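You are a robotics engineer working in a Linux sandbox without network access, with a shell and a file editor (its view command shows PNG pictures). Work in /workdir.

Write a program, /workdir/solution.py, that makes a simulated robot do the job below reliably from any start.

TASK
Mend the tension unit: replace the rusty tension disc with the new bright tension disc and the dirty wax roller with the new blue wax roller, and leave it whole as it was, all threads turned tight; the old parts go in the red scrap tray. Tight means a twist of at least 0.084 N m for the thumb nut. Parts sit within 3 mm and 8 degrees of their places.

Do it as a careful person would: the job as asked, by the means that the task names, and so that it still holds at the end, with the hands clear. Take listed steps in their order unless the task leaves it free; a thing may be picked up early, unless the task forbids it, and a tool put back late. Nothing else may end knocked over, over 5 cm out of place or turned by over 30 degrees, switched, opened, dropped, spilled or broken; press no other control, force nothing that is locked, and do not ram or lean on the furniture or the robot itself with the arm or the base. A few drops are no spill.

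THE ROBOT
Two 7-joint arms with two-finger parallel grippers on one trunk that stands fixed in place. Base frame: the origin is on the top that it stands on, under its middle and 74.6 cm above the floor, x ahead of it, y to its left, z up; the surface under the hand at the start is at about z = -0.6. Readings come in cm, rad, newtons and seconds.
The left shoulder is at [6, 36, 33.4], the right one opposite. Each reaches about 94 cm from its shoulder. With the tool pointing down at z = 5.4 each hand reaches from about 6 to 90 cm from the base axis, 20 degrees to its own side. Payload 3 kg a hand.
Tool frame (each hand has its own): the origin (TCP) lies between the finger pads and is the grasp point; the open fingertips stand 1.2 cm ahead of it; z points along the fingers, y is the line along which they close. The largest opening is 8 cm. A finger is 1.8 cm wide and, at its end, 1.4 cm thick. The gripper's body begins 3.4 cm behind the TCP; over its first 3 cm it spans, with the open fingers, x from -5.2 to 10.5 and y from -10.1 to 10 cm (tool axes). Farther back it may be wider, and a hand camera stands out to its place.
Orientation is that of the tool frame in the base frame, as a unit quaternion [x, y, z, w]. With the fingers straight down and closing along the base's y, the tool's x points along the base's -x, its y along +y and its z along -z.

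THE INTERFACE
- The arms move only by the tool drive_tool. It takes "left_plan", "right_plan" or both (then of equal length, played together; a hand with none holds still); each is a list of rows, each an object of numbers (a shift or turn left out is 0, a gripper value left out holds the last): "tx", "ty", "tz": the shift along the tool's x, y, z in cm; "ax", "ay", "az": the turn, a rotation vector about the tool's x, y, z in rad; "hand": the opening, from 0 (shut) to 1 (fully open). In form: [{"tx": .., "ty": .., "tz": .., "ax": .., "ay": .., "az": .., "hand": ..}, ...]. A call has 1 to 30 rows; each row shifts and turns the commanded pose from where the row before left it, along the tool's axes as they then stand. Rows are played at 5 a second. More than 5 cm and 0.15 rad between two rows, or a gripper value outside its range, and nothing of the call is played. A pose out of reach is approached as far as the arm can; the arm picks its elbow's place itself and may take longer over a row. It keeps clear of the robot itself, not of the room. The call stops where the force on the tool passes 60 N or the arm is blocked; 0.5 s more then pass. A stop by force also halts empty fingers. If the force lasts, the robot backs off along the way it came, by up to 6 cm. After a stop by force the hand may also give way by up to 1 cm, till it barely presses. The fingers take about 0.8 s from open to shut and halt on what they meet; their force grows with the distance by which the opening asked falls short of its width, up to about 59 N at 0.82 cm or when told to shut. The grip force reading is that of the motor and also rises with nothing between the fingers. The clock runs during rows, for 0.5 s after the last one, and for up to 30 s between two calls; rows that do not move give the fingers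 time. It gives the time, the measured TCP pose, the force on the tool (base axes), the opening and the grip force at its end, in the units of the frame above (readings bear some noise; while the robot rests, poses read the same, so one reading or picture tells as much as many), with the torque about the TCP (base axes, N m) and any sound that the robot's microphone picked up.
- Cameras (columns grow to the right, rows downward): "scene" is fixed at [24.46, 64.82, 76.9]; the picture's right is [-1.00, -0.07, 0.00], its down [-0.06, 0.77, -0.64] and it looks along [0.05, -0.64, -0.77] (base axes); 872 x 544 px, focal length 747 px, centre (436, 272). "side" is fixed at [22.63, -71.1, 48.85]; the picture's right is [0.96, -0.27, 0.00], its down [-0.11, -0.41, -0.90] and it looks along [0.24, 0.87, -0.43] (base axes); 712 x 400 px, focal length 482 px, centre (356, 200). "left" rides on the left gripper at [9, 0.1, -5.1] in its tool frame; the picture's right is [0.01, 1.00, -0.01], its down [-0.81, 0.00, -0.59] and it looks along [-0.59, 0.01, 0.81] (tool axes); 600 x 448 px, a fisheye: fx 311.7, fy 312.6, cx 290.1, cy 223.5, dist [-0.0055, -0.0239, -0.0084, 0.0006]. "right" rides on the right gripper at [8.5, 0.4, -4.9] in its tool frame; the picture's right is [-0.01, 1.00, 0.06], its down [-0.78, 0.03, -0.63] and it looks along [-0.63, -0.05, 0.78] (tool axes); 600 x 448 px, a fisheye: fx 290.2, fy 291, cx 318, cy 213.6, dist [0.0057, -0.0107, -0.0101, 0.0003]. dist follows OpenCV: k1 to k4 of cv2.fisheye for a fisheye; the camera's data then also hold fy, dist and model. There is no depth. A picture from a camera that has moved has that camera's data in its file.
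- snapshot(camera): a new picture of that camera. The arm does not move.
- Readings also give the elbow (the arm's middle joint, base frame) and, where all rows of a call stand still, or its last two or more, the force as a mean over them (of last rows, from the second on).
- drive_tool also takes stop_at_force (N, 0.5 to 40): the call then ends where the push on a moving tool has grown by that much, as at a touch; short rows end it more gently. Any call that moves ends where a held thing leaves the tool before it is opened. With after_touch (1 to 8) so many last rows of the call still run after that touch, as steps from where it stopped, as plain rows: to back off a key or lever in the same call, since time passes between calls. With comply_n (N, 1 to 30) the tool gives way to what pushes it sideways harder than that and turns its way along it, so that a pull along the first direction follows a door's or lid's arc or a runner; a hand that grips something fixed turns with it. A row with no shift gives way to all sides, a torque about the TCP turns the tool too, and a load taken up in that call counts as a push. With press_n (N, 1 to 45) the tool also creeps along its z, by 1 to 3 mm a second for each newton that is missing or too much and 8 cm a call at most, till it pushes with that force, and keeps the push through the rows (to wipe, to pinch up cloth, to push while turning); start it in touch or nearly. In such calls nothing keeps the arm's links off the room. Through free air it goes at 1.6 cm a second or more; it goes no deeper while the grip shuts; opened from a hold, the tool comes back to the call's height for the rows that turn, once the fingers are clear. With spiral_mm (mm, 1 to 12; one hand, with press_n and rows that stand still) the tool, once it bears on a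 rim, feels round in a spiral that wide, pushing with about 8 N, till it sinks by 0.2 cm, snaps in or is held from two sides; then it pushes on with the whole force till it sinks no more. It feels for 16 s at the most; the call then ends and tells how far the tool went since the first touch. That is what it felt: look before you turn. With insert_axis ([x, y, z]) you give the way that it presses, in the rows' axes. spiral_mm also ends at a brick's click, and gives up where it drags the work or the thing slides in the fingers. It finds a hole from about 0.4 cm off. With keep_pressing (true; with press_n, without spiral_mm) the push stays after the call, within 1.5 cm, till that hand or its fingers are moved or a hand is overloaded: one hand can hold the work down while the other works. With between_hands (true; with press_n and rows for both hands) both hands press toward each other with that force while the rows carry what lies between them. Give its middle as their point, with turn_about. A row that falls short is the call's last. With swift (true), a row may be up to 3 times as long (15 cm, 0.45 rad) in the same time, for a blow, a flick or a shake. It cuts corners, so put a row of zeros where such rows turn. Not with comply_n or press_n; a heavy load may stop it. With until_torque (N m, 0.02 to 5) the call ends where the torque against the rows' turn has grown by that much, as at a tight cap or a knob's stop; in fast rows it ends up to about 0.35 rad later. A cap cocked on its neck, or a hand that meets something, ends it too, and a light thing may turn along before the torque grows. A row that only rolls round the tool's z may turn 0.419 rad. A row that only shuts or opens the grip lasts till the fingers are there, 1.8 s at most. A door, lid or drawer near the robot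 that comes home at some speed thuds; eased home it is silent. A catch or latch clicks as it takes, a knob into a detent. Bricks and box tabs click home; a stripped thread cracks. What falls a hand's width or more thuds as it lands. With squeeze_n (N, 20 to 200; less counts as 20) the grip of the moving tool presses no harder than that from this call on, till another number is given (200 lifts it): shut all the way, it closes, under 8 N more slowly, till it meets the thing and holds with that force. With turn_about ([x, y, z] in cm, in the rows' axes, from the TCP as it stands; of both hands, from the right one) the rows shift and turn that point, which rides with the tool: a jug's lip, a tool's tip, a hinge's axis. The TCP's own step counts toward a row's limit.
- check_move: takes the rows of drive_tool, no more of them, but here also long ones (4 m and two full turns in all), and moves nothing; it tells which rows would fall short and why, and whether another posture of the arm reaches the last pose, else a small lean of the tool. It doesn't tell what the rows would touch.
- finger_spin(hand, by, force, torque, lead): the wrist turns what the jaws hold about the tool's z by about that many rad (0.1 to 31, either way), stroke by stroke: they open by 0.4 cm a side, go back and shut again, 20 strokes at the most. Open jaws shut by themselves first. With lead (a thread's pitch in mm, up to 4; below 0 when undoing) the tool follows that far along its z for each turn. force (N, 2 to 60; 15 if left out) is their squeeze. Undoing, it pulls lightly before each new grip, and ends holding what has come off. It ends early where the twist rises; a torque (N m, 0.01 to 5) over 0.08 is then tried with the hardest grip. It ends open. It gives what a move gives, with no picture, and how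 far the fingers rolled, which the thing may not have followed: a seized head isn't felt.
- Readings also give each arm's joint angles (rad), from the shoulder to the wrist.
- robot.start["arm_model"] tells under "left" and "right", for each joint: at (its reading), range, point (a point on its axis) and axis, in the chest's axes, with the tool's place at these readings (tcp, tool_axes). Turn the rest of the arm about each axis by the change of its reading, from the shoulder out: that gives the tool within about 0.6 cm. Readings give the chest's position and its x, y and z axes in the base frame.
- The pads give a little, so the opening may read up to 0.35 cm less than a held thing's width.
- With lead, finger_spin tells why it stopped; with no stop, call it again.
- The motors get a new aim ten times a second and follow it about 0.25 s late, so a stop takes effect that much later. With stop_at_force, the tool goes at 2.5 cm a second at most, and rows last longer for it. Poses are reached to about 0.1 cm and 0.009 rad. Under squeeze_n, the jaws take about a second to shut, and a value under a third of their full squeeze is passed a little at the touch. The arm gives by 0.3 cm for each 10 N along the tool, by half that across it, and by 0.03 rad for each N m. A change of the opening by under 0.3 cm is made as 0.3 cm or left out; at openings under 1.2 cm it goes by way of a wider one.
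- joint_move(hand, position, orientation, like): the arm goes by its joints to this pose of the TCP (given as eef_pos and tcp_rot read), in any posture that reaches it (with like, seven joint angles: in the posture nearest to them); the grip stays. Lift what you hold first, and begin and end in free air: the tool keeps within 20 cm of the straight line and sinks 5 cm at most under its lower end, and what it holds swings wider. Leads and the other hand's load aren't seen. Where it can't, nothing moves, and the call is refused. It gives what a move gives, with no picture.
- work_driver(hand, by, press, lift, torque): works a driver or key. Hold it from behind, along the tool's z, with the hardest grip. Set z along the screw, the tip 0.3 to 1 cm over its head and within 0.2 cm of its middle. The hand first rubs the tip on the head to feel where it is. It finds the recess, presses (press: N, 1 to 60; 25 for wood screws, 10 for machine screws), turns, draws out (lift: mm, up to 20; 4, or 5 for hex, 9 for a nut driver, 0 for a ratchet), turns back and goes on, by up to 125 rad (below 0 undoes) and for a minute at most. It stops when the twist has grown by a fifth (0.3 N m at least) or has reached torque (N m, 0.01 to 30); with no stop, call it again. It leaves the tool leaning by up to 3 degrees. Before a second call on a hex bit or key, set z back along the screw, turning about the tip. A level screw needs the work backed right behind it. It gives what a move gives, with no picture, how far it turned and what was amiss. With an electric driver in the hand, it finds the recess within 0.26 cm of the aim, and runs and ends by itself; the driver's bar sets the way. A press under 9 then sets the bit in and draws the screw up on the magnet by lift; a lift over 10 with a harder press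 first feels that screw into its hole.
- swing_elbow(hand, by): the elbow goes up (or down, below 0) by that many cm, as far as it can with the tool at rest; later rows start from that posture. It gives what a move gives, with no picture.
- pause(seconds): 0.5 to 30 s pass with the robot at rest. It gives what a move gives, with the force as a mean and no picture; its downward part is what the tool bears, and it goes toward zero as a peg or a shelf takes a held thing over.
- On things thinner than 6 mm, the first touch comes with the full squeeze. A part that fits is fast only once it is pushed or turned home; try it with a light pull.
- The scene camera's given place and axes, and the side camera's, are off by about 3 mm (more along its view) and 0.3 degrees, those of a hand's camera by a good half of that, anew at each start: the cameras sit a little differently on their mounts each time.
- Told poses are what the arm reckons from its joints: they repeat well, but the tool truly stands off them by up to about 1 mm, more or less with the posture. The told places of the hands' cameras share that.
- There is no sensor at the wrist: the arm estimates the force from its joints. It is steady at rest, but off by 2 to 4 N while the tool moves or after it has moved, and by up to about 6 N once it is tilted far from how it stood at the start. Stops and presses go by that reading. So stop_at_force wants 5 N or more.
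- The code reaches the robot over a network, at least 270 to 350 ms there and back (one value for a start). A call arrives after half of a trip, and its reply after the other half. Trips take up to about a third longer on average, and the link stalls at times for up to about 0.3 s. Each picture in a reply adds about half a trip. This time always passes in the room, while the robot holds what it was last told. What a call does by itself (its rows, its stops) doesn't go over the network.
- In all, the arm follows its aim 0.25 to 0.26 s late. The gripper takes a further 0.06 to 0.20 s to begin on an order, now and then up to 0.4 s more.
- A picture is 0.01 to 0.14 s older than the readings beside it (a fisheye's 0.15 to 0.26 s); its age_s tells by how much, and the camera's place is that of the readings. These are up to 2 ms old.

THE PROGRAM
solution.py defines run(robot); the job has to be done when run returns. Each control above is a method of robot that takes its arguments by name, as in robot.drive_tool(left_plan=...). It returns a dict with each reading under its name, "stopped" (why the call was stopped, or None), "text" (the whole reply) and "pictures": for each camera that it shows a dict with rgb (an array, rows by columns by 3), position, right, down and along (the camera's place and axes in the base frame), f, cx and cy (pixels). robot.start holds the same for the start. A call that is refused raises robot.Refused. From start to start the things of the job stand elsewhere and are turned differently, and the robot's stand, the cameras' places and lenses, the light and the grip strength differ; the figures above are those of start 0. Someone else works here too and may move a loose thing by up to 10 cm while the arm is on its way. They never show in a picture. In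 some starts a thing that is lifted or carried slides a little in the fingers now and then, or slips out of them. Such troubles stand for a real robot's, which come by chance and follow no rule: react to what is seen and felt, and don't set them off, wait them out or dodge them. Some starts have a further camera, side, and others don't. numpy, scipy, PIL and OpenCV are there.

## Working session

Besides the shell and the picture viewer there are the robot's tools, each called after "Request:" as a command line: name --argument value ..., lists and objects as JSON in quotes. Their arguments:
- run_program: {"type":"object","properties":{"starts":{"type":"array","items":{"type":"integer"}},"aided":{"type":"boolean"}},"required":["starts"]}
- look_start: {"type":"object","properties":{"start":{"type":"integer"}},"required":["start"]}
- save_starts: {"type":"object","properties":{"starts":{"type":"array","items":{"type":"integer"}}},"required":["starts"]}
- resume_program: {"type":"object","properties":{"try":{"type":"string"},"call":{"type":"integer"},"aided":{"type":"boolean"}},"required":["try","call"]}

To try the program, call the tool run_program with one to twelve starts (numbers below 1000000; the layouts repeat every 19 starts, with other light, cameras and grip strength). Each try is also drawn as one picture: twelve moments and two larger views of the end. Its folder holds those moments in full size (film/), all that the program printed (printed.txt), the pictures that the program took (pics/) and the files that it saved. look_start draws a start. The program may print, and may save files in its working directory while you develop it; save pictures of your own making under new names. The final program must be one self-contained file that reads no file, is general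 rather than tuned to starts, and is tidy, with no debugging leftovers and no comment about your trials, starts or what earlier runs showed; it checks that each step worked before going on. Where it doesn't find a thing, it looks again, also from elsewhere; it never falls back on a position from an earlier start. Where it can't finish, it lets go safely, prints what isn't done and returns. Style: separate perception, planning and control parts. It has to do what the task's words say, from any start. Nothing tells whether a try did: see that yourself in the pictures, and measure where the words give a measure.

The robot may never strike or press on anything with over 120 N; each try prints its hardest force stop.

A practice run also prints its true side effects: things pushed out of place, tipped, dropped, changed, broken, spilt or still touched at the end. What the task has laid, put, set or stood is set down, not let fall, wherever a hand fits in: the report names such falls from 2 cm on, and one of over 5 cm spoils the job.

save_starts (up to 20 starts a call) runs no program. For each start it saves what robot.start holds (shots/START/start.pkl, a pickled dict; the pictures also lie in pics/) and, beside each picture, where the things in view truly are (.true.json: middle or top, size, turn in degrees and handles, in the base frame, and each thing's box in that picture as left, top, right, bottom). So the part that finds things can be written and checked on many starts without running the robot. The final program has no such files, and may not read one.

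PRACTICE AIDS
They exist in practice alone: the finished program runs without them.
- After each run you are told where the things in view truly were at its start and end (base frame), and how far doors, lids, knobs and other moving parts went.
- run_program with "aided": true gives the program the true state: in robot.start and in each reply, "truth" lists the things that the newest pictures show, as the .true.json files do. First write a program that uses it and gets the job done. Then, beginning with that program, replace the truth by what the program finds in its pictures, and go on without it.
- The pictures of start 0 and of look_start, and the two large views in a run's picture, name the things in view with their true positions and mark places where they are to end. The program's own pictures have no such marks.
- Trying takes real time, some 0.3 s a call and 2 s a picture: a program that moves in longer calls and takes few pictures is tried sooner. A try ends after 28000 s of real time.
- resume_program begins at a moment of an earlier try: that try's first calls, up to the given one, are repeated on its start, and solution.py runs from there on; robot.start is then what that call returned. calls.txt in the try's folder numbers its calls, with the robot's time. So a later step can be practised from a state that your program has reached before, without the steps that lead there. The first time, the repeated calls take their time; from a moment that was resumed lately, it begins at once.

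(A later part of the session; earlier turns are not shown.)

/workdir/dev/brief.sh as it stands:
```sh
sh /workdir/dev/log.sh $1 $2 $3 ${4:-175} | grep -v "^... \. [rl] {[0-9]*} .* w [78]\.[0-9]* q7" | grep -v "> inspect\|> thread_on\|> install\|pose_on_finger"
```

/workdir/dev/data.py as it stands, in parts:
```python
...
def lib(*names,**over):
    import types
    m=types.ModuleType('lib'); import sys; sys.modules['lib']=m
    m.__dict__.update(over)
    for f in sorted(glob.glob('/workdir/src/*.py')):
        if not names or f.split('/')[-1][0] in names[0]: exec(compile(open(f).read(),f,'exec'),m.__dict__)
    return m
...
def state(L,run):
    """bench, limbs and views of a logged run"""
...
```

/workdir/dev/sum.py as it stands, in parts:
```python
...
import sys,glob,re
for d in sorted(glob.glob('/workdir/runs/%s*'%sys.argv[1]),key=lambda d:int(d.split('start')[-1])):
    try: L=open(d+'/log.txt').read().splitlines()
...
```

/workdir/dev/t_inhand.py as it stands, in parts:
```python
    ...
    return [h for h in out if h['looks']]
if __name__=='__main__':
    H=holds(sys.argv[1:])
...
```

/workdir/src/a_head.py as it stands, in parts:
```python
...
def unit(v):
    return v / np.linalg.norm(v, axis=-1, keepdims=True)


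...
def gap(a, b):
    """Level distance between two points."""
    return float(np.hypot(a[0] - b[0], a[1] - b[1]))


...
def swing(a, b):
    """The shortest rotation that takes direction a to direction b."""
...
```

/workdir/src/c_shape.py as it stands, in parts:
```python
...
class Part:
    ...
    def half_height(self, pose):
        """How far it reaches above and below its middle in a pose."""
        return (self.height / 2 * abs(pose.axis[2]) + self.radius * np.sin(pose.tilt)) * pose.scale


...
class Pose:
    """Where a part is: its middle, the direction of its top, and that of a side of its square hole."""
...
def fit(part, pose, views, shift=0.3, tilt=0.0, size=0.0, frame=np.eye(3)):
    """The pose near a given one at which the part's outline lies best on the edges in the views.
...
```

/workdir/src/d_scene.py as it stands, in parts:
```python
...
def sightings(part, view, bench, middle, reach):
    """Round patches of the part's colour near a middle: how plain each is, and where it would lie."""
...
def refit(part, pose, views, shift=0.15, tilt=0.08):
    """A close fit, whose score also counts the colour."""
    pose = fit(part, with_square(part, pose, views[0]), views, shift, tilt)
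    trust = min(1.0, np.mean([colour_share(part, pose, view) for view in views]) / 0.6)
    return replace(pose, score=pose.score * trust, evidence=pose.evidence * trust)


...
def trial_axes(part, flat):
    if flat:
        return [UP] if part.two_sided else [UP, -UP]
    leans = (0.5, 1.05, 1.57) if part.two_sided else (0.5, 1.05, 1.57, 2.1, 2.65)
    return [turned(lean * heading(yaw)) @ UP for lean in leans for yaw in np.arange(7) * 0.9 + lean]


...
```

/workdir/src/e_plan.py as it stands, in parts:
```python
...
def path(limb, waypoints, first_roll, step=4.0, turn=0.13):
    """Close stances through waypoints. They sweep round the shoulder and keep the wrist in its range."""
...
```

View /workdir/v/t.png

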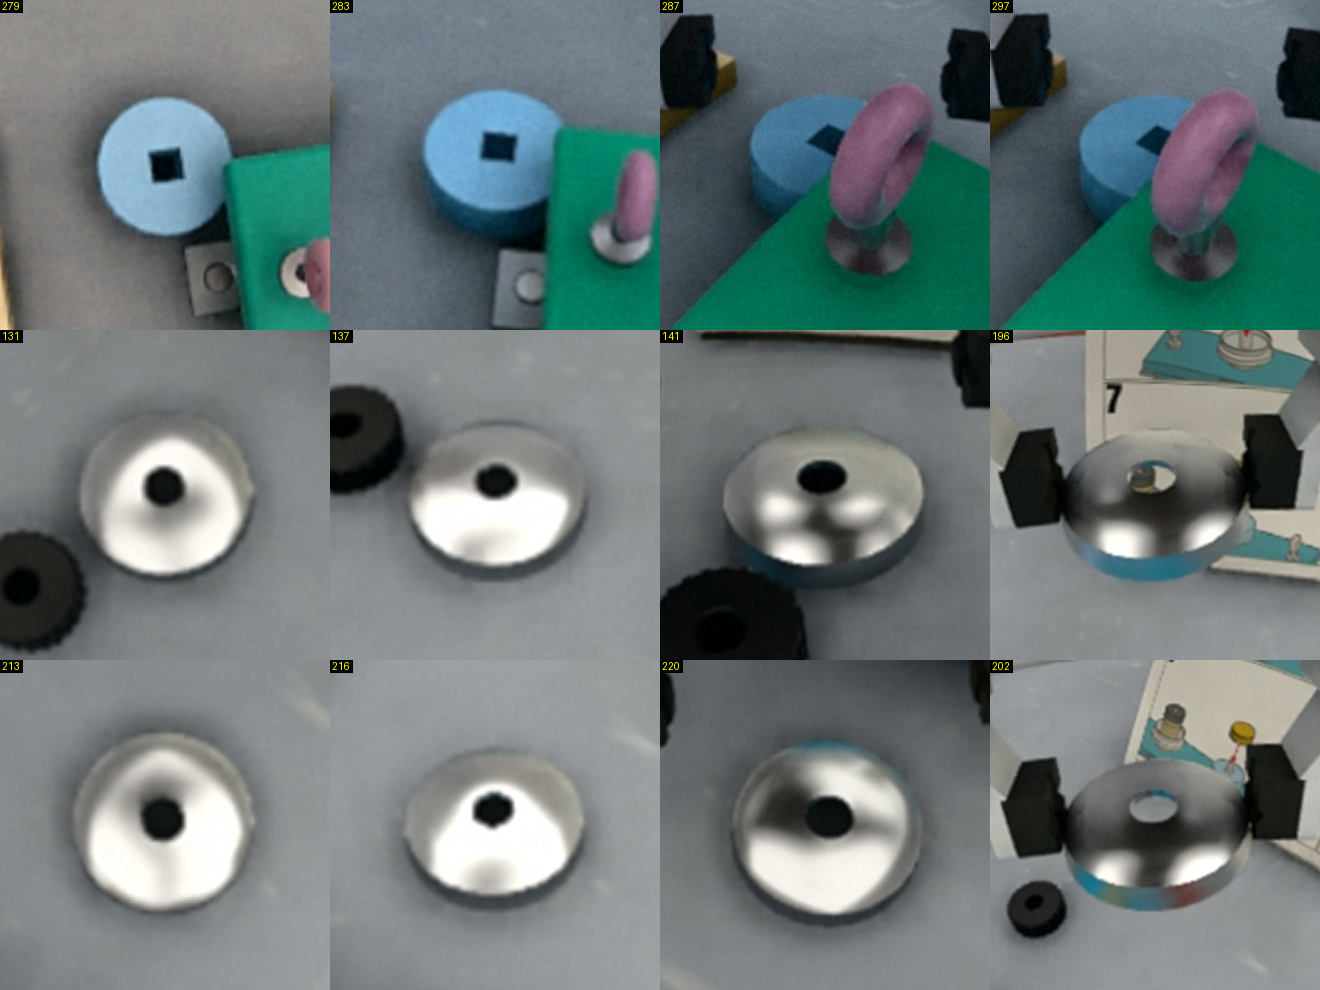

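```bash
cd /workdir; cat > dev/t_cand.py <<'E'
"""collect candidate fits for loose parts; usage: t_cand.py out runs..."""
import sys,re; sys.path.insert(0,'/workdir/dev')
from data import *
L=lib(); out=[]
arr=lambda s:np.array(s.replace(',',' ').split(),float)
def pairs(run):
    b,limbs,V=state(L,run); ns=[r['n'] for r in V.rec]; seen=[];cnt={}
    for l in open('/workdir/runs/%s/log.txt'%run):
        if '> inspect ' in l: seen=[]
        m=re.search(r'^ *(\d+).*= pose_at (.*) P\(\[(.*?)\] ax.* TRUE \[(.*?)\] t(\d+) \S+ @(\d+)',l)
        if not m: continue
        if m[1] not in seen: seen.append(m[1])
        if len(seen)==2 and m[1]==m[6] and L.gap(arr(m[3]),arr(m[4]))<1:
            key=(m[2],m[4]); cnt[key]=cnt.get(key,0)+1
            if cnt[key]>2: continue
            n=int(m[1]); part=[p for p in vars(L).values() if isinstance(p,L.Part) and p.name==m[2]][0]
            yield b,part,n,[V[ns[ns.index(n)-1]],V[n]],arr(m[4]),int(m[5])
if __name__=='__main__':
  for run in sum([sorted(glob.glob('/workdir/runs/%s*'%p)) for p in sys.argv[2:]],[]):
    run=run.split('/')[-1]
    for b,part,n,views,c,t in pairs(run):
        if part.two_sided and t in (0,180): continue
        pt=L.sightings(part,views[0],b,c,5); pt=min([p for _,p in pt] or [c],key=lambda p:L.gap(p,c))
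        frame=L.swing(L.UP,L.unit(views[0].eye-pt)); C=[]
        for flat in (True,False):
            P=[L.fit(part,L.Pose(pt,a,scale=b.scale),views,(0.3,0.3,0.7),0.08 if flat else 0.2,frame=frame) for a in L.trial_axes(part,flat)]
            P=sorted(P,key=lambda p:-p.evidence)[:3]+sorted(P,key=lambda p:-p.score)[:3*(not flat)]
            for p in P:
                p=L.refit(part,p,views); tt=np.degrees(p.tilt)
                ok=np.linalg.norm(p.middle-c)<0.8 and min(abs(tt-t),abs(180-tt-t) if part.two_sided else 99)<13
                C.append((p.score,p.evidence,p.middle[2]-part.half_height(p)-b.table,tt,flat,ok))
        out.append((run,n,part.name,t,C))
  pickle.dump(out,open(sys.argv[1],'wb'))
E
(timeout 570 python dev/t_cand.py /tmp/c1.pkl 036 029 & timeout 570 python dev/t_cand.py /tmp/c2.pkl 032 028; wait); ls /tmp/c?.pkl
```

```text
/tmp/c1.pkl
/tmp/c2.pkl
```

```bash
cd /workdir && wc -l src/*.py && cat src/a_head.py src/b_view.py src/c_shape.py
```

```text
   80 src/a_head.py
  122 src/b_view.py
  230 src/c_shape.py
  376 src/d_scene.py
  287 src/e_plan.py
  135 src/f_arm.py
  529 src/g_job.py
 1759 total
"""Mends the tension unit: swaps the tension disc and the wax roller, and scraps the old ones.

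Lengths are in cm and angles in rad, in the robot's base frame unless a name says otherwise.
The file has four parts: perception, planning, control, and the job that ties them together.
"""
from dataclasses import dataclass, field, replace

import cv2
import numpy as np
from scipy import ndimage
from scipy.optimize import least_squares
from scipy.spatial.transform import Rotation

UP = np.array([0.0, 0.0, 1.0])
HANDS = ("right", "left")


class Failed(Exception):
    """A step did not work, even after trying again."""


class Mishap(Exception):
    """Something went otherwise than planned; the step can be tried again."""


class Blocked(Mishap):
    """A hand did not get where it was sent."""


class Slipped(Mishap):
    """A part left the fingers, at about a known pose."""

    def __init__(self, part, pose):
        super().__init__(f"the {part.name} slipped out of the fingers")
        self.part, self.pose = part, pose


def unit(v):
    return v / np.linalg.norm(v, axis=-1, keepdims=True)


def turned(rotvec):
    return Rotation.from_rotvec(rotvec).as_matrix()


def heading(yaw):
    return np.array([np.cos(yaw), np.sin(yaw), 0.0])


def at_height(point, z):
    return np.array([point[0], point[1], z], float)


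def gap(a, b):
    """Level distance between two points."""
    return float(np.hypot(a[0] - b[0], a[1] - b[1]))


def wrapped(angle, period=2 * np.pi):
    return (angle + period / 2) % period - period / 2


def angle_between(a, b):
    return float(np.arccos(np.clip(a @ b, -1, 1)))


def swing(a, b):
    """The shortest rotation that takes direction a to direction b."""
    axis = np.cross(a, b)
    size = np.linalg.norm(axis)
    if size < 1e-9:
        return np.eye(3) if a @ b > 0 else turned(np.pi * unit(np.cross(a, [0.6, 0.8, 0.0])))
    return turned(axis / size * np.arctan2(size, a @ b))


def downward(yaw, pitch=0.0):
    """Tool axes with the fingers down and the camera looking along the heading yaw."""
    return turned(UP * yaw) @ turned([0.0, -pitch, 0.0]) @ np.diag([-1.0, 1.0, -1.0])


# ------------------------------------------------------------------------------------------
# Perception
# ------------------------------------------------------------------------------------------

def camera_axes(picture):
    return Rotation.from_matrix(np.column_stack([picture[k] for k in ("right", "down", "along")])).as_matrix()


class Mount:
    """How a camera sits on its hand as told, how it is found to sit off that, and its colour cast."""

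    def __init__(self, picture, tcp, axes):
        self.place = axes.T @ (np.asarray(picture["position"], float) - tcp)
        self.axes = axes.T @ camera_axes(picture)
        self.shift, self.turn = np.zeros(3), np.zeros(3)
        self.cast = None


def tones_of(rgb):
    """Logarithms of red over green, of blue over green, and of the brightness."""
    level = np.log(rgb + 6.0)
    return np.stack([level[..., 0] - level[..., 1], level[..., 2] - level[..., 1],
                     np.log(rgb.mean(-1) + 6.0)], -1)


class View:
    """One picture of a hand camera, with the pose of the tool that carried it."""

    def __init__(self, picture, mount, opening, loaded=False):
        self.rgb = np.asarray(picture["rgb"], np.float32)
        self.mount, self.opening, self.loaded = mount, opening, loaded
        self.axes = camera_axes(picture) @ mount.axes.T
        self.tcp = np.asarray(picture["position"], float) - self.axes @ mount.place
        self.focal = np.array([picture["f"], picture["fy"]])
        self.centre = np.array([picture["cx"], picture["cy"]])
        self.distortion = np.asarray(picture["dist"], float)
        self._slopes = {}
        self._tones = None

    @property
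    def eye(self):
        return self.tcp + self.axes @ (self.mount.place + self.mount.shift)

    @property
    def eye_axes(self):
        return self.axes @ turned(self.mount.turn) @ self.mount.axes

    def _bent(self, angle):
        k, square = self.distortion, angle * angle
        return angle * (1 + square * (k[0] + square * (k[1] + square * (k[2] + square * k[3]))))

    def project(self, points):
        local = (points - self.eye) @ self.eye_axes
        radius = np.maximum(np.hypot(local[..., 0], local[..., 1]), 1e-9)
        angle = np.minimum(np.arctan2(radius, local[..., 2]), 1.3)
        return self.centre + local[..., :2] * self.focal * (self._bent(angle) / radius)[..., None]

    def ray(self, pixel):
        offset = (np.asarray(pixel) - self.centre) / self.focal
        angle = radius = max(np.linalg.norm(offset), 1e-9)
        for _ in range(12):
            angle += radius - self._bent(angle)
        return self.eye_axes @ np.append(offset / radius * np.sin(angle), np.cos(angle))

    def sees(self, points):
        """Whether points lie in the picture and not behind the own hand."""
        pixels = self.project(points)
        size = np.array(self.rgb.shape[1::-1])
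        seen = np.all((pixels > 3) & (pixels < size - 4), -1)
        seen &= unit(points - self.eye) @ self.eye_axes[:, 2] > 0.6
        eye, local = self.mount.place, (points - self.tcp) @ self.axes
        for x in (-1.0, 0.2, 1.4):
            share = (eye[0] - x) / np.maximum(eye[0] - local[..., 0], 1e-6)
            out = np.abs(eye[1] + share * (local[..., 1] - eye[1])) - self.opening / 2
            z = eye[2] + share * (local[..., 2] - eye[2])
            finger = (out > -0.5) & (out < 2.3 + 0.6 * (1.2 - z)) & (z < 1.5)
            load = self.loaded & (out < 0.3) & (z < 2.9)
            seen &= ~((share < 1) & (finger | load | (z < -2.8)))
        return seen

    @property
    def tones(self):
        """The picture's tones less those of the table top."""
        if self._tones is None:
            tones = tones_of(cv2.GaussianBlur(self.rgb, (0, 0), 0.8))
            some = tones[20:280:4, 80:520:4].reshape(-1, 3)
            some = some[some[:, 2] > 3.5]
            if self.mount.cast is None:
                cast = np.zeros(2)
                for reach in (0.45, 0.25, 0.12, 0.08):
                    cast = np.median(some[np.linalg.norm(some[:, :2] - cast, axis=1) < reach, :2], 0)
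                self.mount.cast = cast
            grey = some[np.linalg.norm(some[:, :2] - self.mount.cast, axis=1) < 0.08]
            level = np.median(grey[:, 2]) if len(grey) > 50 else np.log(120.0)
            self._tones = tones - np.append(self.mount.cast, level).astype(np.float32)
        return self._tones

    def tones_at(self, points):
        return sampled(self.tones, self.project(points))

    def slopes(self, blur):
        """How the three colours change along the columns and along the rows."""
        if blur not in self._slopes:
            smooth = cv2.GaussianBlur(np.sqrt(self.rgb + 10), (0, 0), blur)
            self._slopes[blur] = [cv2.Scharr(smooth, -1, *order, scale=np.hypot(blur, 1.0) / 32)
                                  for order in ((1, 0), (0, 1))]
        return self._slopes[blur]


def sampled(image, pixels):
    """An image's values at an array of pixel positions."""
    flat = pixels.reshape(-1, pixels.shape[-2], 2).astype(np.float32)
    values = cv2.remap(image, flat, None, cv2.INTER_LINEAR, borderMode=cv2.BORDER_REPLICATE)
    return values.reshape(pixels.shape[:-1] + image.shape[2:])


def level_grid(middle, half, step):
    """A square level grid of points round a middle; its rows go along x."""
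    line = np.arange(-half, half + step / 2, step)
    return middle + np.stack(np.broadcast_arrays(line[:, None], line[None, :], 0.0), -1)


def between(value, low, high, soft):
    """1 inside a range, falling to 0 over a soft margin round it."""
    return np.clip(np.minimum(value - low, high - value) / soft + 1, 0, 1)


@dataclass(frozen=True)
class Colour:
    """Ranges of the three tones, taken against the table's."""
    red: tuple
    blue: tuple
    light: tuple

    def likeness(self, tones):
        return (between(tones[..., 0], *self.red, 0.06) * between(tones[..., 1], *self.blue, 0.08)
                * between(tones[..., 2], *self.light, 0.12))


@dataclass(frozen=True)
class Part:
    """A round part at its nominal size. Each ring is a circular edge: radius, height, kind."""
    name: str
    radius: float
    height: float
    colour: Colour
    rings: tuple
    reach: float              # how far under its top the fingertips take it
    proof: float              # the least evidence for a fit to count as this part
    two_sided: bool = False   # the same either way up
    square: float = 0.0       # side of its square hole

    def half_height(self, pose):
        """How far it reaches above and below its middle in a pose."""
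        return (self.height / 2 * abs(pose.axis[2]) + self.radius * np.sin(pose.tilt)) * pose.scale


SURE, LIKELY, SEATED = 0.52, 0.42, 0.36    # scores of a fit

GREY = Colour((-0.06, 0.06), (-0.05, 0.05), (-0.4, 0.22))
RED = Colour((0.8, 4), (-3, 0.9), (-1.3, 0.5))
PLATE = Colour((-5, -0.55), (-0.6, 0.7), (-1.2, 0.5))
SHINE = Colour((-0.08, 0.12), (-0.12, 0.06), (0.2, 2))
COLOURLESS = Colour((-0.12, 0.16), (-0.2, 0.1), (-1.2, 2))

DISC_RINGS = ((2.23, 0.97, "top"), (2.08, 0.96, "top hole"), (1.98, 0.40, "crease"),
              (0.52, 0.19, "top hole"), (2.14, 0.33, "foot"), (0.52, 0.0, "foot hole"))
ROLLER_RINGS = ((2.1, 1.54, "top"), (2.1, 0.0, "foot"))

NUT = Part("thumb nut", 1.39, 1.16, Colour((-0.42, 0.15), (-0.2, 0.3), (-4, -0.65)),
           ((1.40, 1.09, "top outline"), (1.40, 0.07, "foot outline"), (0.48, 1.16, "top hole"),
            (0.48, 0.0, "foot hole")), reach=0.95, proof=12, two_sided=True)
WEIGHT = Part("tension weight", 1.36, 2.0, Colour((0.12, 0.75), (-5, -0.6), (-1.8, 0.5)),
              ((1.32, 1.96, "top outline"), (1.32, 0.04, "foot outline"), (0.55, 2.0, "top hole"),
               (0.55, 0.0, "foot hole")), reach=1.0, proof=12, two_sided=True)
CAP = Part("retaining cap", 1.44, 1.37, Colour((0.1, 0.5), (-5, -0.85), (-0.8, 0.7)),
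           ((1.40, 1.33, "top outline"), (1.43, 0.0, "foot outline"), (0.42, 0.0, "foot hole")),
           reach=1.15, proof=10)
OLD_DISC = Part("rusty tension disc", 2.2, 0.97, Colour((0.25, 1.3), (-3, -0.35), (-2.4, -0.62)),
                DISC_RINGS, reach=0.8, proof=31)
NEW_DISC = replace(OLD_DISC, name="bright tension disc", colour=SHINE)
OLD_ROLLER = Part("dirty wax roller", 2.1, 1.54, Colour((0.09, 0.35), (-0.9, -0.19), (-1.2, 0.18)),
                  ROLLER_RINGS, reach=1.3, proof=20, two_sided=True, square=1.05)
NEW_ROLLER = replace(OLD_ROLLER, name="blue wax roller", colour=Colour((-0.9, -0.17), (0.0, 0.36), (-0.7, 0.8)))


@dataclass
class Pose:
    """Where a part is: its middle, the direction of its top, and that of a side of its square hole."""
    middle: np.ndarray
    axis: np.ndarray = field(default_factory=UP.copy)
    side: np.ndarray = None
    scale: float = 1.0
    score: float = 0.0        # how much of its outline lies on image edges
    evidence: float = 0.0     # the same, weighed by the length of the outline

    @property
    def tilt(self):
        return angle_between(self.axis, UP)

    def moved(self, rotation, shift):
        """This pose as seen from a frame in which the present one stands at rotation and shift."""
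        side = None if self.side is None else rotation @ self.side
        return replace(self, middle=rotation @ self.middle + shift, axis=rotation @ self.axis, side=side)

    def spun(self, rotation, shift=0.0):
        """This pose turned about its middle, and shifted."""
        return self.moved(rotation, self.middle - rotation @ self.middle + shift)

    def cross_axes(self):
        first = swing(UP, self.axis)[:, 0] if self.side is None else self.side
        return first, np.cross(self.axis, first)


def outline(part, pose, view):
    """Points on the part's edges that a view should show, and the edges' directions there."""
    first, second = pose.cross_axes()
    axis, scale = pose.axis, pose.scale
    foot = pose.middle - axis * part.height * scale / 2
    points, directions = [], []
    for radius, height, kind in part.rings:
        angles = np.linspace(0, 2 * np.pi, int(14 + 18 * radius), endpoint=False)[:, None]
        outward = np.cos(angles) * first + np.sin(angles) * second
        ring = foot + scale * (height * axis + radius * outward)
        to_eye = unit(view.eye - ring)
        wall = np.sum(outward * to_eye, 1)
        face = to_eye @ axis * (-1 if kind.startswith("foot") else 1)
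        if kind == "crease":
            shown = (wall < -0.08) & (face > 0.3)
        elif kind.endswith("hole"):
            shown = face > 0.3
        elif kind.endswith("outline"):
            shown = wall * face < 0
        else:
            shown = (wall > 0) | (face > 0)
        points.append(ring[shown])
        directions.append(np.cross(axis, outward[shown]))
    to_eye = view.eye - pose.middle
    across = to_eye - axis * (to_eye @ axis)
    if np.linalg.norm(across) > 0.5 * np.linalg.norm(to_eye):
        low = min(height for radius, height, _ in part.rings if radius > 0.9 * part.radius)
        cosine = part.radius * scale / np.linalg.norm(across)
        heights = np.arange(low + 0.2, part.height - 0.15, 0.25)[:, None]
        for sign in (-1, 1):
            outward = cosine * unit(across) + sign * np.sqrt(1 - cosine ** 2) * np.cross(axis, unit(across))
            points.append(foot + scale * (heights * axis + part.radius * outward))
            directions.append(np.tile(axis, (len(heights), 1)))
    if pose.side is not None:
        face = pose.middle + np.sign(to_eye @ axis) * axis * part.height * scale / 2
        steps = np.linspace(-0.35, 0.35, 6)[:, None]
        for out, along in ((first, second), (-first, second), (second, first), (-second, first)):
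            points.append(face + part.square * scale * (out / 2 + steps * along))
            directions.append(np.tile(along, (len(steps), 1)))
    points, directions = np.vstack(points), np.vstack(directions)
    seen = view.sees(points) | (np.linalg.norm(points - view.tcp, axis=1) < 3)
    seen &= seen.mean() > 0.6
    return points[seen], directions[seen]


def edges_across(view, pixels, normals, reach, count=6):
    """For each pixel, the offsets and strengths of the best image edges on a line through it."""
    offsets = np.arange(-reach - 1, reach + 1.01, 0.5)
    line = pixels[:, None] + offsets[:, None] * normals[:, None]
    by_column, by_row = (sampled(slope, line) for slope in view.slopes(0.7))
    nx, ny = normals[:, 0, None, None], normals[:, 1, None, None]
    across = np.linalg.norm(by_column * nx + by_row * ny, axis=-1)
    along = np.linalg.norm(by_column * ny - by_row * nx, axis=-1)
    across = ndimage.gaussian_filter1d(across, 0.8, axis=1)
    strength = np.maximum(across ** 2 - 2 * along ** 2, 0) / (across ** 2 + 0.08 ** 2)
    strength *= 0.6 + 0.4 * across / (across + 0.4)
    before, here, after = across[:, :-2], across[:, 1:-1], across[:, 2:]
    strength = strength[:, 1:-1] * ((here > before) & (here >= after))
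    places = offsets[1:-1] + np.clip(0.25 * (after - before) / np.maximum(2 * here - before - after, 1e-6), -1, 1)
    best = np.argsort(-strength, axis=1)[:, :count]
    return np.take_along_axis(places, best, 1), np.take_along_axis(strength, best, 1)


def edge_model(part, pose, views, frame, spread):
    """The outline's nearby image edges, and how far each of the seven changes of the pose moves it."""
    rates, places, strengths = [], [], []
    for view in views:
        points, directions = outline(part, pose, view)
        if len(points) < 20:
            continue
        pixels = view.project(points)
        normals = unit(view.project(points + 1e-3 * directions) - pixels)[:, ::-1] * [1, -1]
        push = np.column_stack([np.sum((view.project(points + 1e-3 * step) - pixels) * normals, 1) * 1e3
                                for step in np.eye(3)])
        arms = points - pose.middle
        rate = np.column_stack([push @ frame, np.cross(arms, push) @ frame, np.sum(arms * push, 1)])
        reach = float(np.clip(2.2 * np.linalg.norm(rate * spread, axis=1).max(), 4, 30))
        found = edges_across(view, pixels, normals, reach)
        rates.append(rate), places.append(found[0]), strengths.append(found[1])
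    return [np.vstack(rows).astype(np.float32) for rows in (rates, places, strengths)] if rates else None


def edge_support(model, changes, width):
    """For each change of the pose, the mean strength of the image edges that the outline then lies on."""
    rates, places, strengths = model
    miss = ((changes.astype(np.float32) @ rates.T)[..., None] - places) / np.float32(width)
    return (strengths / (1 + miss * miss)).max(-1).mean(-1)


def fit(part, pose, views, shift=0.3, tilt=0.0, size=0.0, frame=np.eye(3)):
    """The pose near a given one at which the part's outline lies best on the edges in the views.

    shift, tilt and size tell how far off the given pose may be, along and about the frame's axes.
    """
    spread = np.concatenate([np.broadcast_to(shift, 3), np.broadcast_to(tilt, 3), [size]])
    if pose.side is not None:
        spread[3:6] = np.maximum(spread[3:6], 0.06 * np.abs(pose.axis @ frame))
    chance = np.random.default_rng(0)
    total = np.zeros(7)
    stiffness = 0.004 / np.maximum(spread, 1e-6) ** 2
    for share in (1.0, 0.5, 0.2):
        model = edge_model(part, pose, views, frame, spread * share)
        if model is None:
            return replace(pose, score=0.0, evidence=0.0)
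        changes = chance.normal(size=(600, 7)) * spread * share
        for width in np.geomspace(1 + 2 * share, 0.8, 9):
            merit = edge_support(model, changes, width) - (changes + total) ** 2 @ stiffness
            best = changes[np.argsort(-merit)[:25]]
            blend = chance.normal(size=(200, len(best))) / np.sqrt(len(best))
            changes = np.vstack([best, best[chance.integers(0, 12, 200)] + 0.8 * blend @ (best - best.mean(0))])
        change = best[:3].mean(0)
        total += change
        pose = pose.spun(turned(frame @ change[3:6]), frame @ change[:3])
        pose.scale *= 1 + change[6]
        pose.score = float(edge_support(model, change[None], 1.2)[0])
        pose.evidence = (pose.score - 0.2) * len(model[0]) / len(views)
    return pose


def with_square(part, pose, view):
    """The pose with the direction of the square hole's side, as the view shows it."""
    if not part.square:
        return pose
    first, second = replace(pose, side=None).cross_axes()
    face = pose.middle + pose.axis * np.sign((view.eye - pose.middle) @ pose.axis) * part.height * pose.scale / 2
    flat = level_grid(np.zeros(3), 1.15, 0.03)
    light = np.exp(view.tones_at(face + flat[..., :1] * first + flat[..., 1:2] * second)[..., 2])
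    hole = largest_patch(light < (np.percentile(light, 12) + np.percentile(light, 55)) / 2)
    spots = flat[hole] @ [1, 1j, 0]
    angle = np.angle(-np.sum((spots - spots.mean()) ** 4)) / 4
    return replace(pose, side=np.cos(angle) * first + np.sin(angle) * second)


def largest_patch(mask):
    labels, _ = ndimage.label(mask)
    return labels == 1 + np.argmax(np.bincount(labels.ravel(), minlength=2)[1:])
```

```bash
cd /workdir && cat src/d_scene.py
```

```text
@dataclass
class Block:
    """An upright thing: a box with rounded corners, whose top may rise along its first axis."""
    middle: np.ndarray
    top: float
    half: tuple = (0.0, 0.0)
    yaw: float = 0.0
    rounding: float = 0.0
    slope: float = 0.0

    def local(self, points):
        return (points[..., :2] - self.middle[:2]) @ turned(UP * self.yaw)[:2, :2]

    def point(self, first, second):
        return at_height(self.middle, self.top) + turned(UP * self.yaw) @ [first, second, 0.0]

    def beside(self, points):
        """Level distance from the block, below 0 inside it."""
        out = np.abs(self.local(points)) - self.half
        return np.linalg.norm(np.maximum(out, 0), axis=-1) + np.minimum(out.max(-1), 0) - self.rounding

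    def above(self, points):
        rise = self.slope * np.minimum(self.local(points)[..., 0] - self.half[0], 0)
        return (points[..., 2] - self.top - rise) / np.hypot(1, self.slope)


# The unit's build at its nominal size. Heights count from the top of the tension stud.
POST_SPACING = 9.67
TABLE_LEVEL, PLATE_LEVEL, PIN_LEVEL = -8.8, -5.6, -1.65
SEAT_LEVEL = {NUT: -1.16, WEIGHT: -3.68, OLD_DISC: -3.88, NEW_DISC: -3.88,
              CAP: -2.66, OLD_ROLLER: -4.56, NEW_ROLLER: -4.56}
ON_STUD = (NUT, WEIGHT, OLD_DISC, NEW_DISC)
TRAY_RIM, TRAY_FLOOR, BOARD_TOP = 2.9, 0.4, 1.2


class Bench:
    """What is known of the workplace."""

    def __init__(self, shoulders):
        self.shoulders = shoulders
        self.table, self.scale = -0.6, 1.0
        self.stud = self.pin = None
        self.plate = self.tray = self.board = self.leaflet = None
        self.parts = {}       # where each part was last
        self.fitted = set()   # the parts that sit in their places on the unit
        self.shunned = []     # spots that turned out not to be free

    def set_posts(self, stud, pin):
        self.scale = gap(stud, pin) / POST_SPACING
        self.stud, self.pin = stud, at_height(pin, stud[2] + PIN_LEVEL * self.scale)
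        rise = stud[2] + TABLE_LEVEL * self.scale - self.table
        self.table += rise
        for block in filter(None, (self.tray, self.board, self.leaflet)):
            block.top += rise
        self.plate = Block((stud + pin) / 2, stud[2] + PLATE_LEVEL * self.scale,
                           (13 * self.scale, 3.6 * self.scale), np.arctan2(*(pin - stud)[1::-1]))

    def post(self, part):
        return self.stud if part in ON_STUD else self.pin

    def lying(self, part, ground):
        """The pose of a part that lies flat on a point."""
        return Pose(ground + UP * part.height * self.scale / 2, scale=self.scale)

    def seat(self, part):
        pose = self.lying(part, at_height(self.post(part), self.stud[2] + SEAT_LEVEL[part] * self.scale))
        return replace(pose, side=heading(self.plate.yaw) if part.square else None)

    def entry(self, part):
        """How high over its seat a part is when it leaves its post."""
        return self.post(part)[2] - self.stud[2] - SEAT_LEVEL[part] * self.scale

    def is_at_post(self, part, point):
        return gap(point, self.post(part)) < 2.0

    def parts_at(self, point):
        return [part for part, pose in self.parts.items() if pose.score and gap(point, pose.middle) < 1.5]

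    def has_double(self, part, point):
        """Whether something known stands at a point that could be mistaken for a part."""
        return (min(gap(point, self.stud), gap(point, self.pin)) < 2.0
                or any(abs(other.radius - part.radius) < 0.4 for other in self.parts_at(point)))

    def cover(self, part):
        """The part that lies on a loose part, or None."""
        middle = self.parts[part].middle
        return next((other for other in self.parts_at(middle) if self.parts[other].middle[2] > middle[2] + 0.2), None)

    def ground(self, point):
        """The height of what a part would lie on at a point."""
        if self.tray is not None and self.tray.beside(point) < 0:
            return self.table + TRAY_FLOOR
        for block in (self.plate, self.board):
            if block is not None and block.beside(point) < 0:
                return block.top
        return self.table

    def tall_blocks(self):
        blocks = [Block(shoulder, 40.0, rounding=8.0) for shoulder in self.shoulders.values()]
        return blocks + ([self.leaflet] if self.leaflet is not None else [])

    def blocks(self, without=None):
        """Everything that a hand could run into."""
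        blocks = self.tall_blocks() + [Block(np.zeros(3), self.table, (500.0, 500.0))]
        blocks.append(Block(np.zeros(3), 12.0, rounding=7.0))
        blocks += [block for block in (self.plate, self.board) if block is not None]
        if self.stud is not None:
            blocks += [Block(post, post[2], rounding=0.5) for post in (self.stud, self.pin)]
            blocks += [Block(self.plate.point(end * 11.5 * self.scale, 0), self.plate.top + 3.0,
                             (0.4, 1.1), self.plate.yaw) for end in (-1, 1)]
            blocks.append(replace(self.plate, top=self.table + 0.8, half=(15 * self.scale, 1.5)))
        if self.tray is not None:
            length, width = self.tray.half
            for sign in (-1, 1):
                blocks.append(replace(self.tray, middle=self.tray.point(sign * (length - 0.3), 0), half=(0.3, width)))
                blocks.append(replace(self.tray, middle=self.tray.point(0, sign * (width - 0.3)), half=(length, 0.3)))
        return blocks + [Block(pose.middle, pose.middle[2] + part.half_height(pose), rounding=part.radius * self.scale)
                         for part, pose in self.parts.items() if part is not without]

    def in_sight(self, view, points):
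        """Whether a view shows points, with no tall thing in between."""
        seen = view.sees(points)
        for block in self.tall_blocks():
            for share in np.linspace(0, 0.8, 9):
                on_ray = points + share * (view.eye - points)
                seen &= (block.beside(on_ray) > 0) | (block.above(on_ray) > 1)
        return seen


def mosaic(views, grid):
    """The tones on a level grid, each from the views that look down on it most steeply."""
    weights = np.array([view.sees(grid) * unit(view.eye - grid)[..., 2] ** 12 for view in views])
    weights /= weights.sum(0) + 1e-12
    return sum(weight[..., None] * view.tones_at(grid) for weight, view in zip(weights, views))


def patches(mask, grid, least_area):
    """The points of each large enough patch of a mask over a grid."""
    labels, _ = ndimage.label(mask)
    areas = np.bincount(labels.ravel()) * gap(grid[0, 0], grid[0, 1]) ** 2
    return [grid[labels == k] for k in range(1, len(areas)) if areas[k] > least_area]


def block_round(points):
    middle, size, degrees = cv2.minAreaRect(points[:, :2].astype(np.float32))
    yaw = np.radians(degrees) + (np.pi / 2 if size[1] > size[0] else 0)
    return Block(at_height(middle, 0), points[0, 2], (max(size) / 2, min(size) / 2), yaw)


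def work_area(z):
    return level_grid(np.array([38.0, 10.0, z]), 58, 0.25)[140:372]


def find_tray(views, bench):
    grid = work_area(bench.table + TRAY_RIM)
    for points in patches(RED.likeness(mosaic(views, grid)) > 0.5, grid, 90):
        tray = block_round(points)
        if 7 < tray.half[0] < 10.5 and 5.3 < tray.half[1] < 8:
            return tray
    return None


def find_plate(views, bench):
    grid = work_area(bench.table + PLATE_LEVEL - TABLE_LEVEL)
    mask = ndimage.binary_closing(PLATE.likeness(mosaic(views, grid)) > 0.5, np.ones((1, 28)))
    plates = [block_round(points) for points in patches(mask, grid, 100)]
    plates = [plate for plate in plates if 10 < plate.half[0] < 17 and plate.half[1] < 6.5]
    return min(plates, key=lambda plate: plate.middle[0], default=None)


def find_furniture(views, bench):
    """The spare parts' board and the standing leaflet; None for one that isn't there."""
    grid = work_area(bench.table + BOARD_TOP / 2)
    tones = mosaic(views, grid)
    mask = (np.hypot(tones[..., 0], tones[..., 1]) > 0.06) | (np.abs(tones[..., 2]) > 0.4)
    for block in [bench.plate, bench.tray] + [Block(s, 0.0, (10.0, 9.5)) for s in bench.shoulders.values()]:
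        mask &= block.beside(grid) > 1.5
    mask = ndimage.binary_fill_holes(ndimage.binary_closing(mask, iterations=2)).astype(np.uint8)
    core = cv2.morphologyEx(mask, cv2.MORPH_OPEN, cv2.getStructuringElement(cv2.MORPH_ELLIPSE, (29, 29)))
    board = leaflet = None
    for points in sorted(patches(core, grid, 80), key=len):
        block = block_round(points)
        if block.middle[0] > bench.plate.middle[0] + 14 and abs(block.middle[1] - 10) < 45:
            leaflet = leaflet_behind(points, bench.table)
        elif gap(block.middle, bench.plate.middle) < 40 and block.half[0] < 13:
            board = replace(block, top=bench.table + BOARD_TOP)
    return board, leaflet


def leaflet_behind(points, table):
    """A sheet that leans back from the long near edge of a patch."""
    hull = cv2.approxPolyDP(cv2.convexHull(points[:, :2].astype(np.float32)), 0.6, True)[:, 0]
    edges = np.roll(hull, -1, 0) - hull
    edge = edges[np.argmin(edges[:, 1])]
    yaw = np.arctan2(edge[0], -edge[1])
    back, across = (points[:, :2] @ turned(UP * yaw)[:2, :2]).T
    foot = across[back < back.min() + 4]
    middle = turned(UP * yaw) @ [back.min() + 10, (foot.min() + foot.max()) / 2, 0]
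    return Block(middle, table + 31, (10.0, np.ptp(foot) / 2), yaw, rounding=0.3, slope=1.55)


def sightings(part, view, bench, middle, reach):
    """Round patches of the part's colour near a middle: how plain each is, and where it would lie."""
    step = 0.2
    grid = level_grid(at_height(middle, bench.table + 1.2), reach, step)
    tones = view.tones_at(grid)
    likeness = part.colour.likeness(tones)
    if part.colour is SHINE:
        busy = np.minimum(np.hypot(*np.gradient(tones[..., 2])) / 0.1, 1)
        likeness = np.maximum(likeness, busy * COLOURLESS.likeness(tones))
    radii = np.linalg.norm(level_grid(np.zeros(3), part.radius + 1.6, step), axis=-1) - part.radius
    inside, around = radii < 0, (radii > 0.6) & (radii < 1.6)
    kernel = inside / inside.sum() - around / around.sum()
    response = cv2.filter2D((likeness * view.sees(grid)).astype(np.float32), -1, kernel)
    peaks = (response == ndimage.maximum_filter(response, 21)) & (response > 0.2)
    found = []
    for plainness, point in sorted(zip(response[peaks], grid[peaks]), key=lambda peak: -peak[0])[:12]:
        sight = unit(point - view.eye)
        point = view.eye + sight * (bench.ground(point) + part.height / 2 - view.eye[2]) / sight[2]
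        if sight[2] < -0.6 and bench.in_sight(view, point[None])[0] and all(gap(point, p) > 2 for _, p in found):
            found.append((float(plainness), point))
    return found[:4]


def colour_share(part, pose, view):
    """How much of what the view shows inside the part's outline has the part's colour."""
    first, second = pose.cross_axes()
    angles = np.linspace(0, 2 * np.pi, 24, endpoint=False)[:, None]
    tones = view.tones_at(pose.middle + 0.75 * part.radius * (np.cos(angles) * first + np.sin(angles) * second))
    return float((COLOURLESS if part.colour is SHINE else part.colour).likeness(tones).mean())


def refit(part, pose, views, shift=0.15, tilt=0.08):
    """A close fit, whose score also counts the colour."""
    pose = fit(part, with_square(part, pose, views[0]), views, shift, tilt)
    trust = min(1.0, np.mean([colour_share(part, pose, view) for view in views]) / 0.6)
    return replace(pose, score=pose.score * trust, evidence=pose.evidence * trust)


def at_rest(part, pose, bench):
    """The pose, exactly level if it is nearly so, and exactly on the ground if it is nearly there."""
    if np.sin(pose.tilt) < 0.07:
        pose = pose.spun(swing(pose.axis, UP * np.sign(pose.axis[2])))
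    foot = pose.middle[2] - part.half_height(pose)
    grounds = ((bench.ground(pose.middle), 0.75), (bench.table, 0.5), (bench.table + BOARD_TOP, 0.5))
    near = [z for z, doubt in grounds if abs(foot - z) < doubt and np.sin(pose.tilt) < 0.15]
    lift = (near[0] if near and not bench.is_at_post(part, pose.middle) else max(foot, bench.table)) - foot
    return replace(pose, middle=pose.middle + UP * lift)


def likely_places(part, views, bench):
    """Where views from far above may show a loose part, the likeliest place first."""
    ranked = []
    for view in views:
        for plainness, point in sightings(part, view, bench, view.eye, 34):
            pose = refit(part, Pose(point, scale=bench.scale), [view], 0.4, 0.15)
            ranked.append((plainness * pose.evidence, point))
    places = []
    for _, point in sorted(ranked, key=lambda entry: -entry[0]):
        if all(gap(point, place) > 5 for place in places):
            places.append(point)
    return places


def trial_axes(part, flat):
    if flat:
        return [UP] if part.two_sided else [UP, -UP]
    leans = (0.5, 1.05, 1.57) if part.two_sided else (0.5, 1.05, 1.57, 2.1, 2.65)
    return [turned(lean * heading(yaw)) @ UP for lean in leans for yaw in np.arange(7) * 0.9 + lean]


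def pose_at(part, views, bench, point):
    """The pose of a loose part that the first of some views shows behind a point."""
    frame = swing(UP, unit(views[0].eye - point))
    best = Pose(point, evidence=-np.inf)
    for flat in (True, False):
        poses = [fit(part, Pose(point, axis, scale=bench.scale), views, (0.3, 0.3, 0.7), 0.08 if flat else 0.2,
                     frame=frame) for axis in trial_axes(part, flat)]
        poses = [refit(part, pose, views) for pose in sorted(poses, key=lambda pose: -pose.evidence)[:3]]
        best = max(poses + [best], key=lambda pose: pose.evidence)
        if best.score > SURE and best.tilt < 0.1:
            break
    return replace(best, axis=-best.axis) if part.two_sided and best.axis[2] < 0 else best


def pose_on_post(part, views, bench):
    """The likeliest pose of a part anywhere along its post."""
    seat = bench.seat(part)
    poses = [refit(part, replace(seat, middle=seat.middle + UP * height), views, (0.08, 0.08, 0.2), 0.05)
             for height in np.arange(0, bench.entry(part) + 0.2, 0.5)]
    return max(poses, key=lambda pose: pose.evidence)


def pose_in_hand(part, expected, view):
    """The pose of a held part, which can only have slid or swung between the pads.

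    One view tells little about distance, so a slide is taken to be along the fingers wherever that is plausible.
    """
    def settled(start, shift, swing_by):
        pose = fit(part, start, [view], (shift, 0.15, shift), (0.02, swing_by, 0.0), frame=view.axes)
        return fit(part, with_square(part, pose, view), [view], (0.12, 0.05, 0.12), (0.01, 0.06, 0.0), frame=view.axes)

    poses = [settled(expected, 0.25, 0.1)]
    if poses[0].score < 0.58 or np.linalg.norm(poses[0].middle - expected.middle) > 0.25:
        for x, z, lean in np.ndindex(3, 2, 3):
            start = replace(expected, middle=expected.middle + view.axes @ [0.6 * (x - 1), 0, 0.5 * z], side=None,
                            axis=turned(view.axes[:, 1] * 0.35 * (lean - 1)) @ expected.axis)
            poses.append(settled(start, 0.35, 0.2))
    pose = max(poses, key=lambda pose: pose.evidence)
    sight, across = pose.middle - view.eye, view.axes[:, 0]
    drift = (pose.middle - expected.middle) @ across
    plain = replace(pose, middle=pose.middle - sight * drift / (sight @ across))
    score = fit(part, plain, [view], 0.03, (0.01, 0.03, 0.0), frame=view.axes).score
    return plain if abs(drift) < 0.35 or score > pose.score - 0.05 else pose


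def pose_on_finger(part, held, view):
    """The likeliest pose of a part that was let go, if it were to cling to one of the open fingers."""
    slack = view.opening / 2 - part.radius * held.scale
    starts = [replace(held, middle=held.middle + [0, side * slack, 0], side=None) for side in (-1, 1)]
    poses = [fit(part, start.moved(view.axes, view.tcp), [view], 0.12, 0.05) for start in starts]
    return max(poses, key=lambda pose: pose.score)


def is_followed(part, view, bench):
    """Whether the disc under the lifted weight, or the bed disc under the lifted disc, has left its seat too."""
    colour, rise = (OLD_DISC.colour, 0.25) if part is WEIGHT else (COLOURLESS, -0.6)
    seat = bench.seat(OLD_DISC)
    toward = np.arctan2(*(view.eye - seat.middle)[1::-1])
    near_rim = OLD_DISC.radius * seat.scale * np.array([heading(toward + turn) for turn in np.linspace(-0.6, 0.6, 13)])
    return colour.likeness(view.tones_at(seat.middle + UP * rise + near_rim)).mean() < 0.4


def top_part(part, view, bench):
    """The pose of the nut or the cap in a view from above the unit, or None."""
    z = bench.table - TABLE_LEVEL + SEAT_LEVEL[part] + part.height / 2
    grid = level_grid(at_height(bench.plate.middle, z), 12, 0.2)
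    likeness = part.colour.likeness(view.tones_at(grid)) * view.sees(grid) * (bench.plate.beside(grid) < 0)
    point = grid.reshape(-1, 3)[np.argmax(ndimage.gaussian_filter(likeness, 5))]
    frame = swing(UP, unit(view.eye - point))
    pose = fit(part, Pose(point), [view], (0.4, 0.4, 0.3), size=0.04, frame=frame)
    return pose if pose.score > LIKELY and colour_share(part, pose, view) > 0.4 else None


def is_bare(view, spot, radius, colour):
    grid = level_grid(spot, radius, 0.2)
    tones = view.tones_at(grid[np.linalg.norm(grid - spot, axis=-1) < radius])
    return colour.likeness(tones).mean() > 0.8


def stud_pixel(view, guess):
    """Where a view shows the bright end of the stud in the black nut."""
    for _ in range(3):
        grid = level_grid(guess, 0.7, 0.02)
        light = np.exp(view.tones_at(grid)[..., 2])
        dot = largest_patch(light > (np.percentile(light, 40) + np.percentile(light, 94)) / 2)
        guess = grid[ndimage.binary_fill_holes(dot)].mean(0)
    return view.project(guess)


def calibrate_on_stud(views, nut):
    """Finds the stud's end from views all round it, and with it how the camera truly sits."""
    mount, pixels = views[0].mount, []
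    for view in views:
        seen = fit(NUT, nut, [view], 0.35)
        pixels.append(stud_pixel(view, seen.middle + UP * NUT.height * seen.scale / 2))

    def misses(values):
        mount.shift, mount.turn = values[3:6], values[6:]
        errors = [(view.project(values[:3]) - pixel) / 0.6 for view, pixel in zip(views, pixels)]
        return np.concatenate(errors + [mount.shift / 0.15, mount.turn / 0.003])

    values = least_squares(misses, np.append(nut.middle, np.zeros(6)), x_scale=[1] * 6 + [0.03] * 3).x
    return values[:3], float(np.abs(misses(values)[:-6]).max() * 0.6)
```

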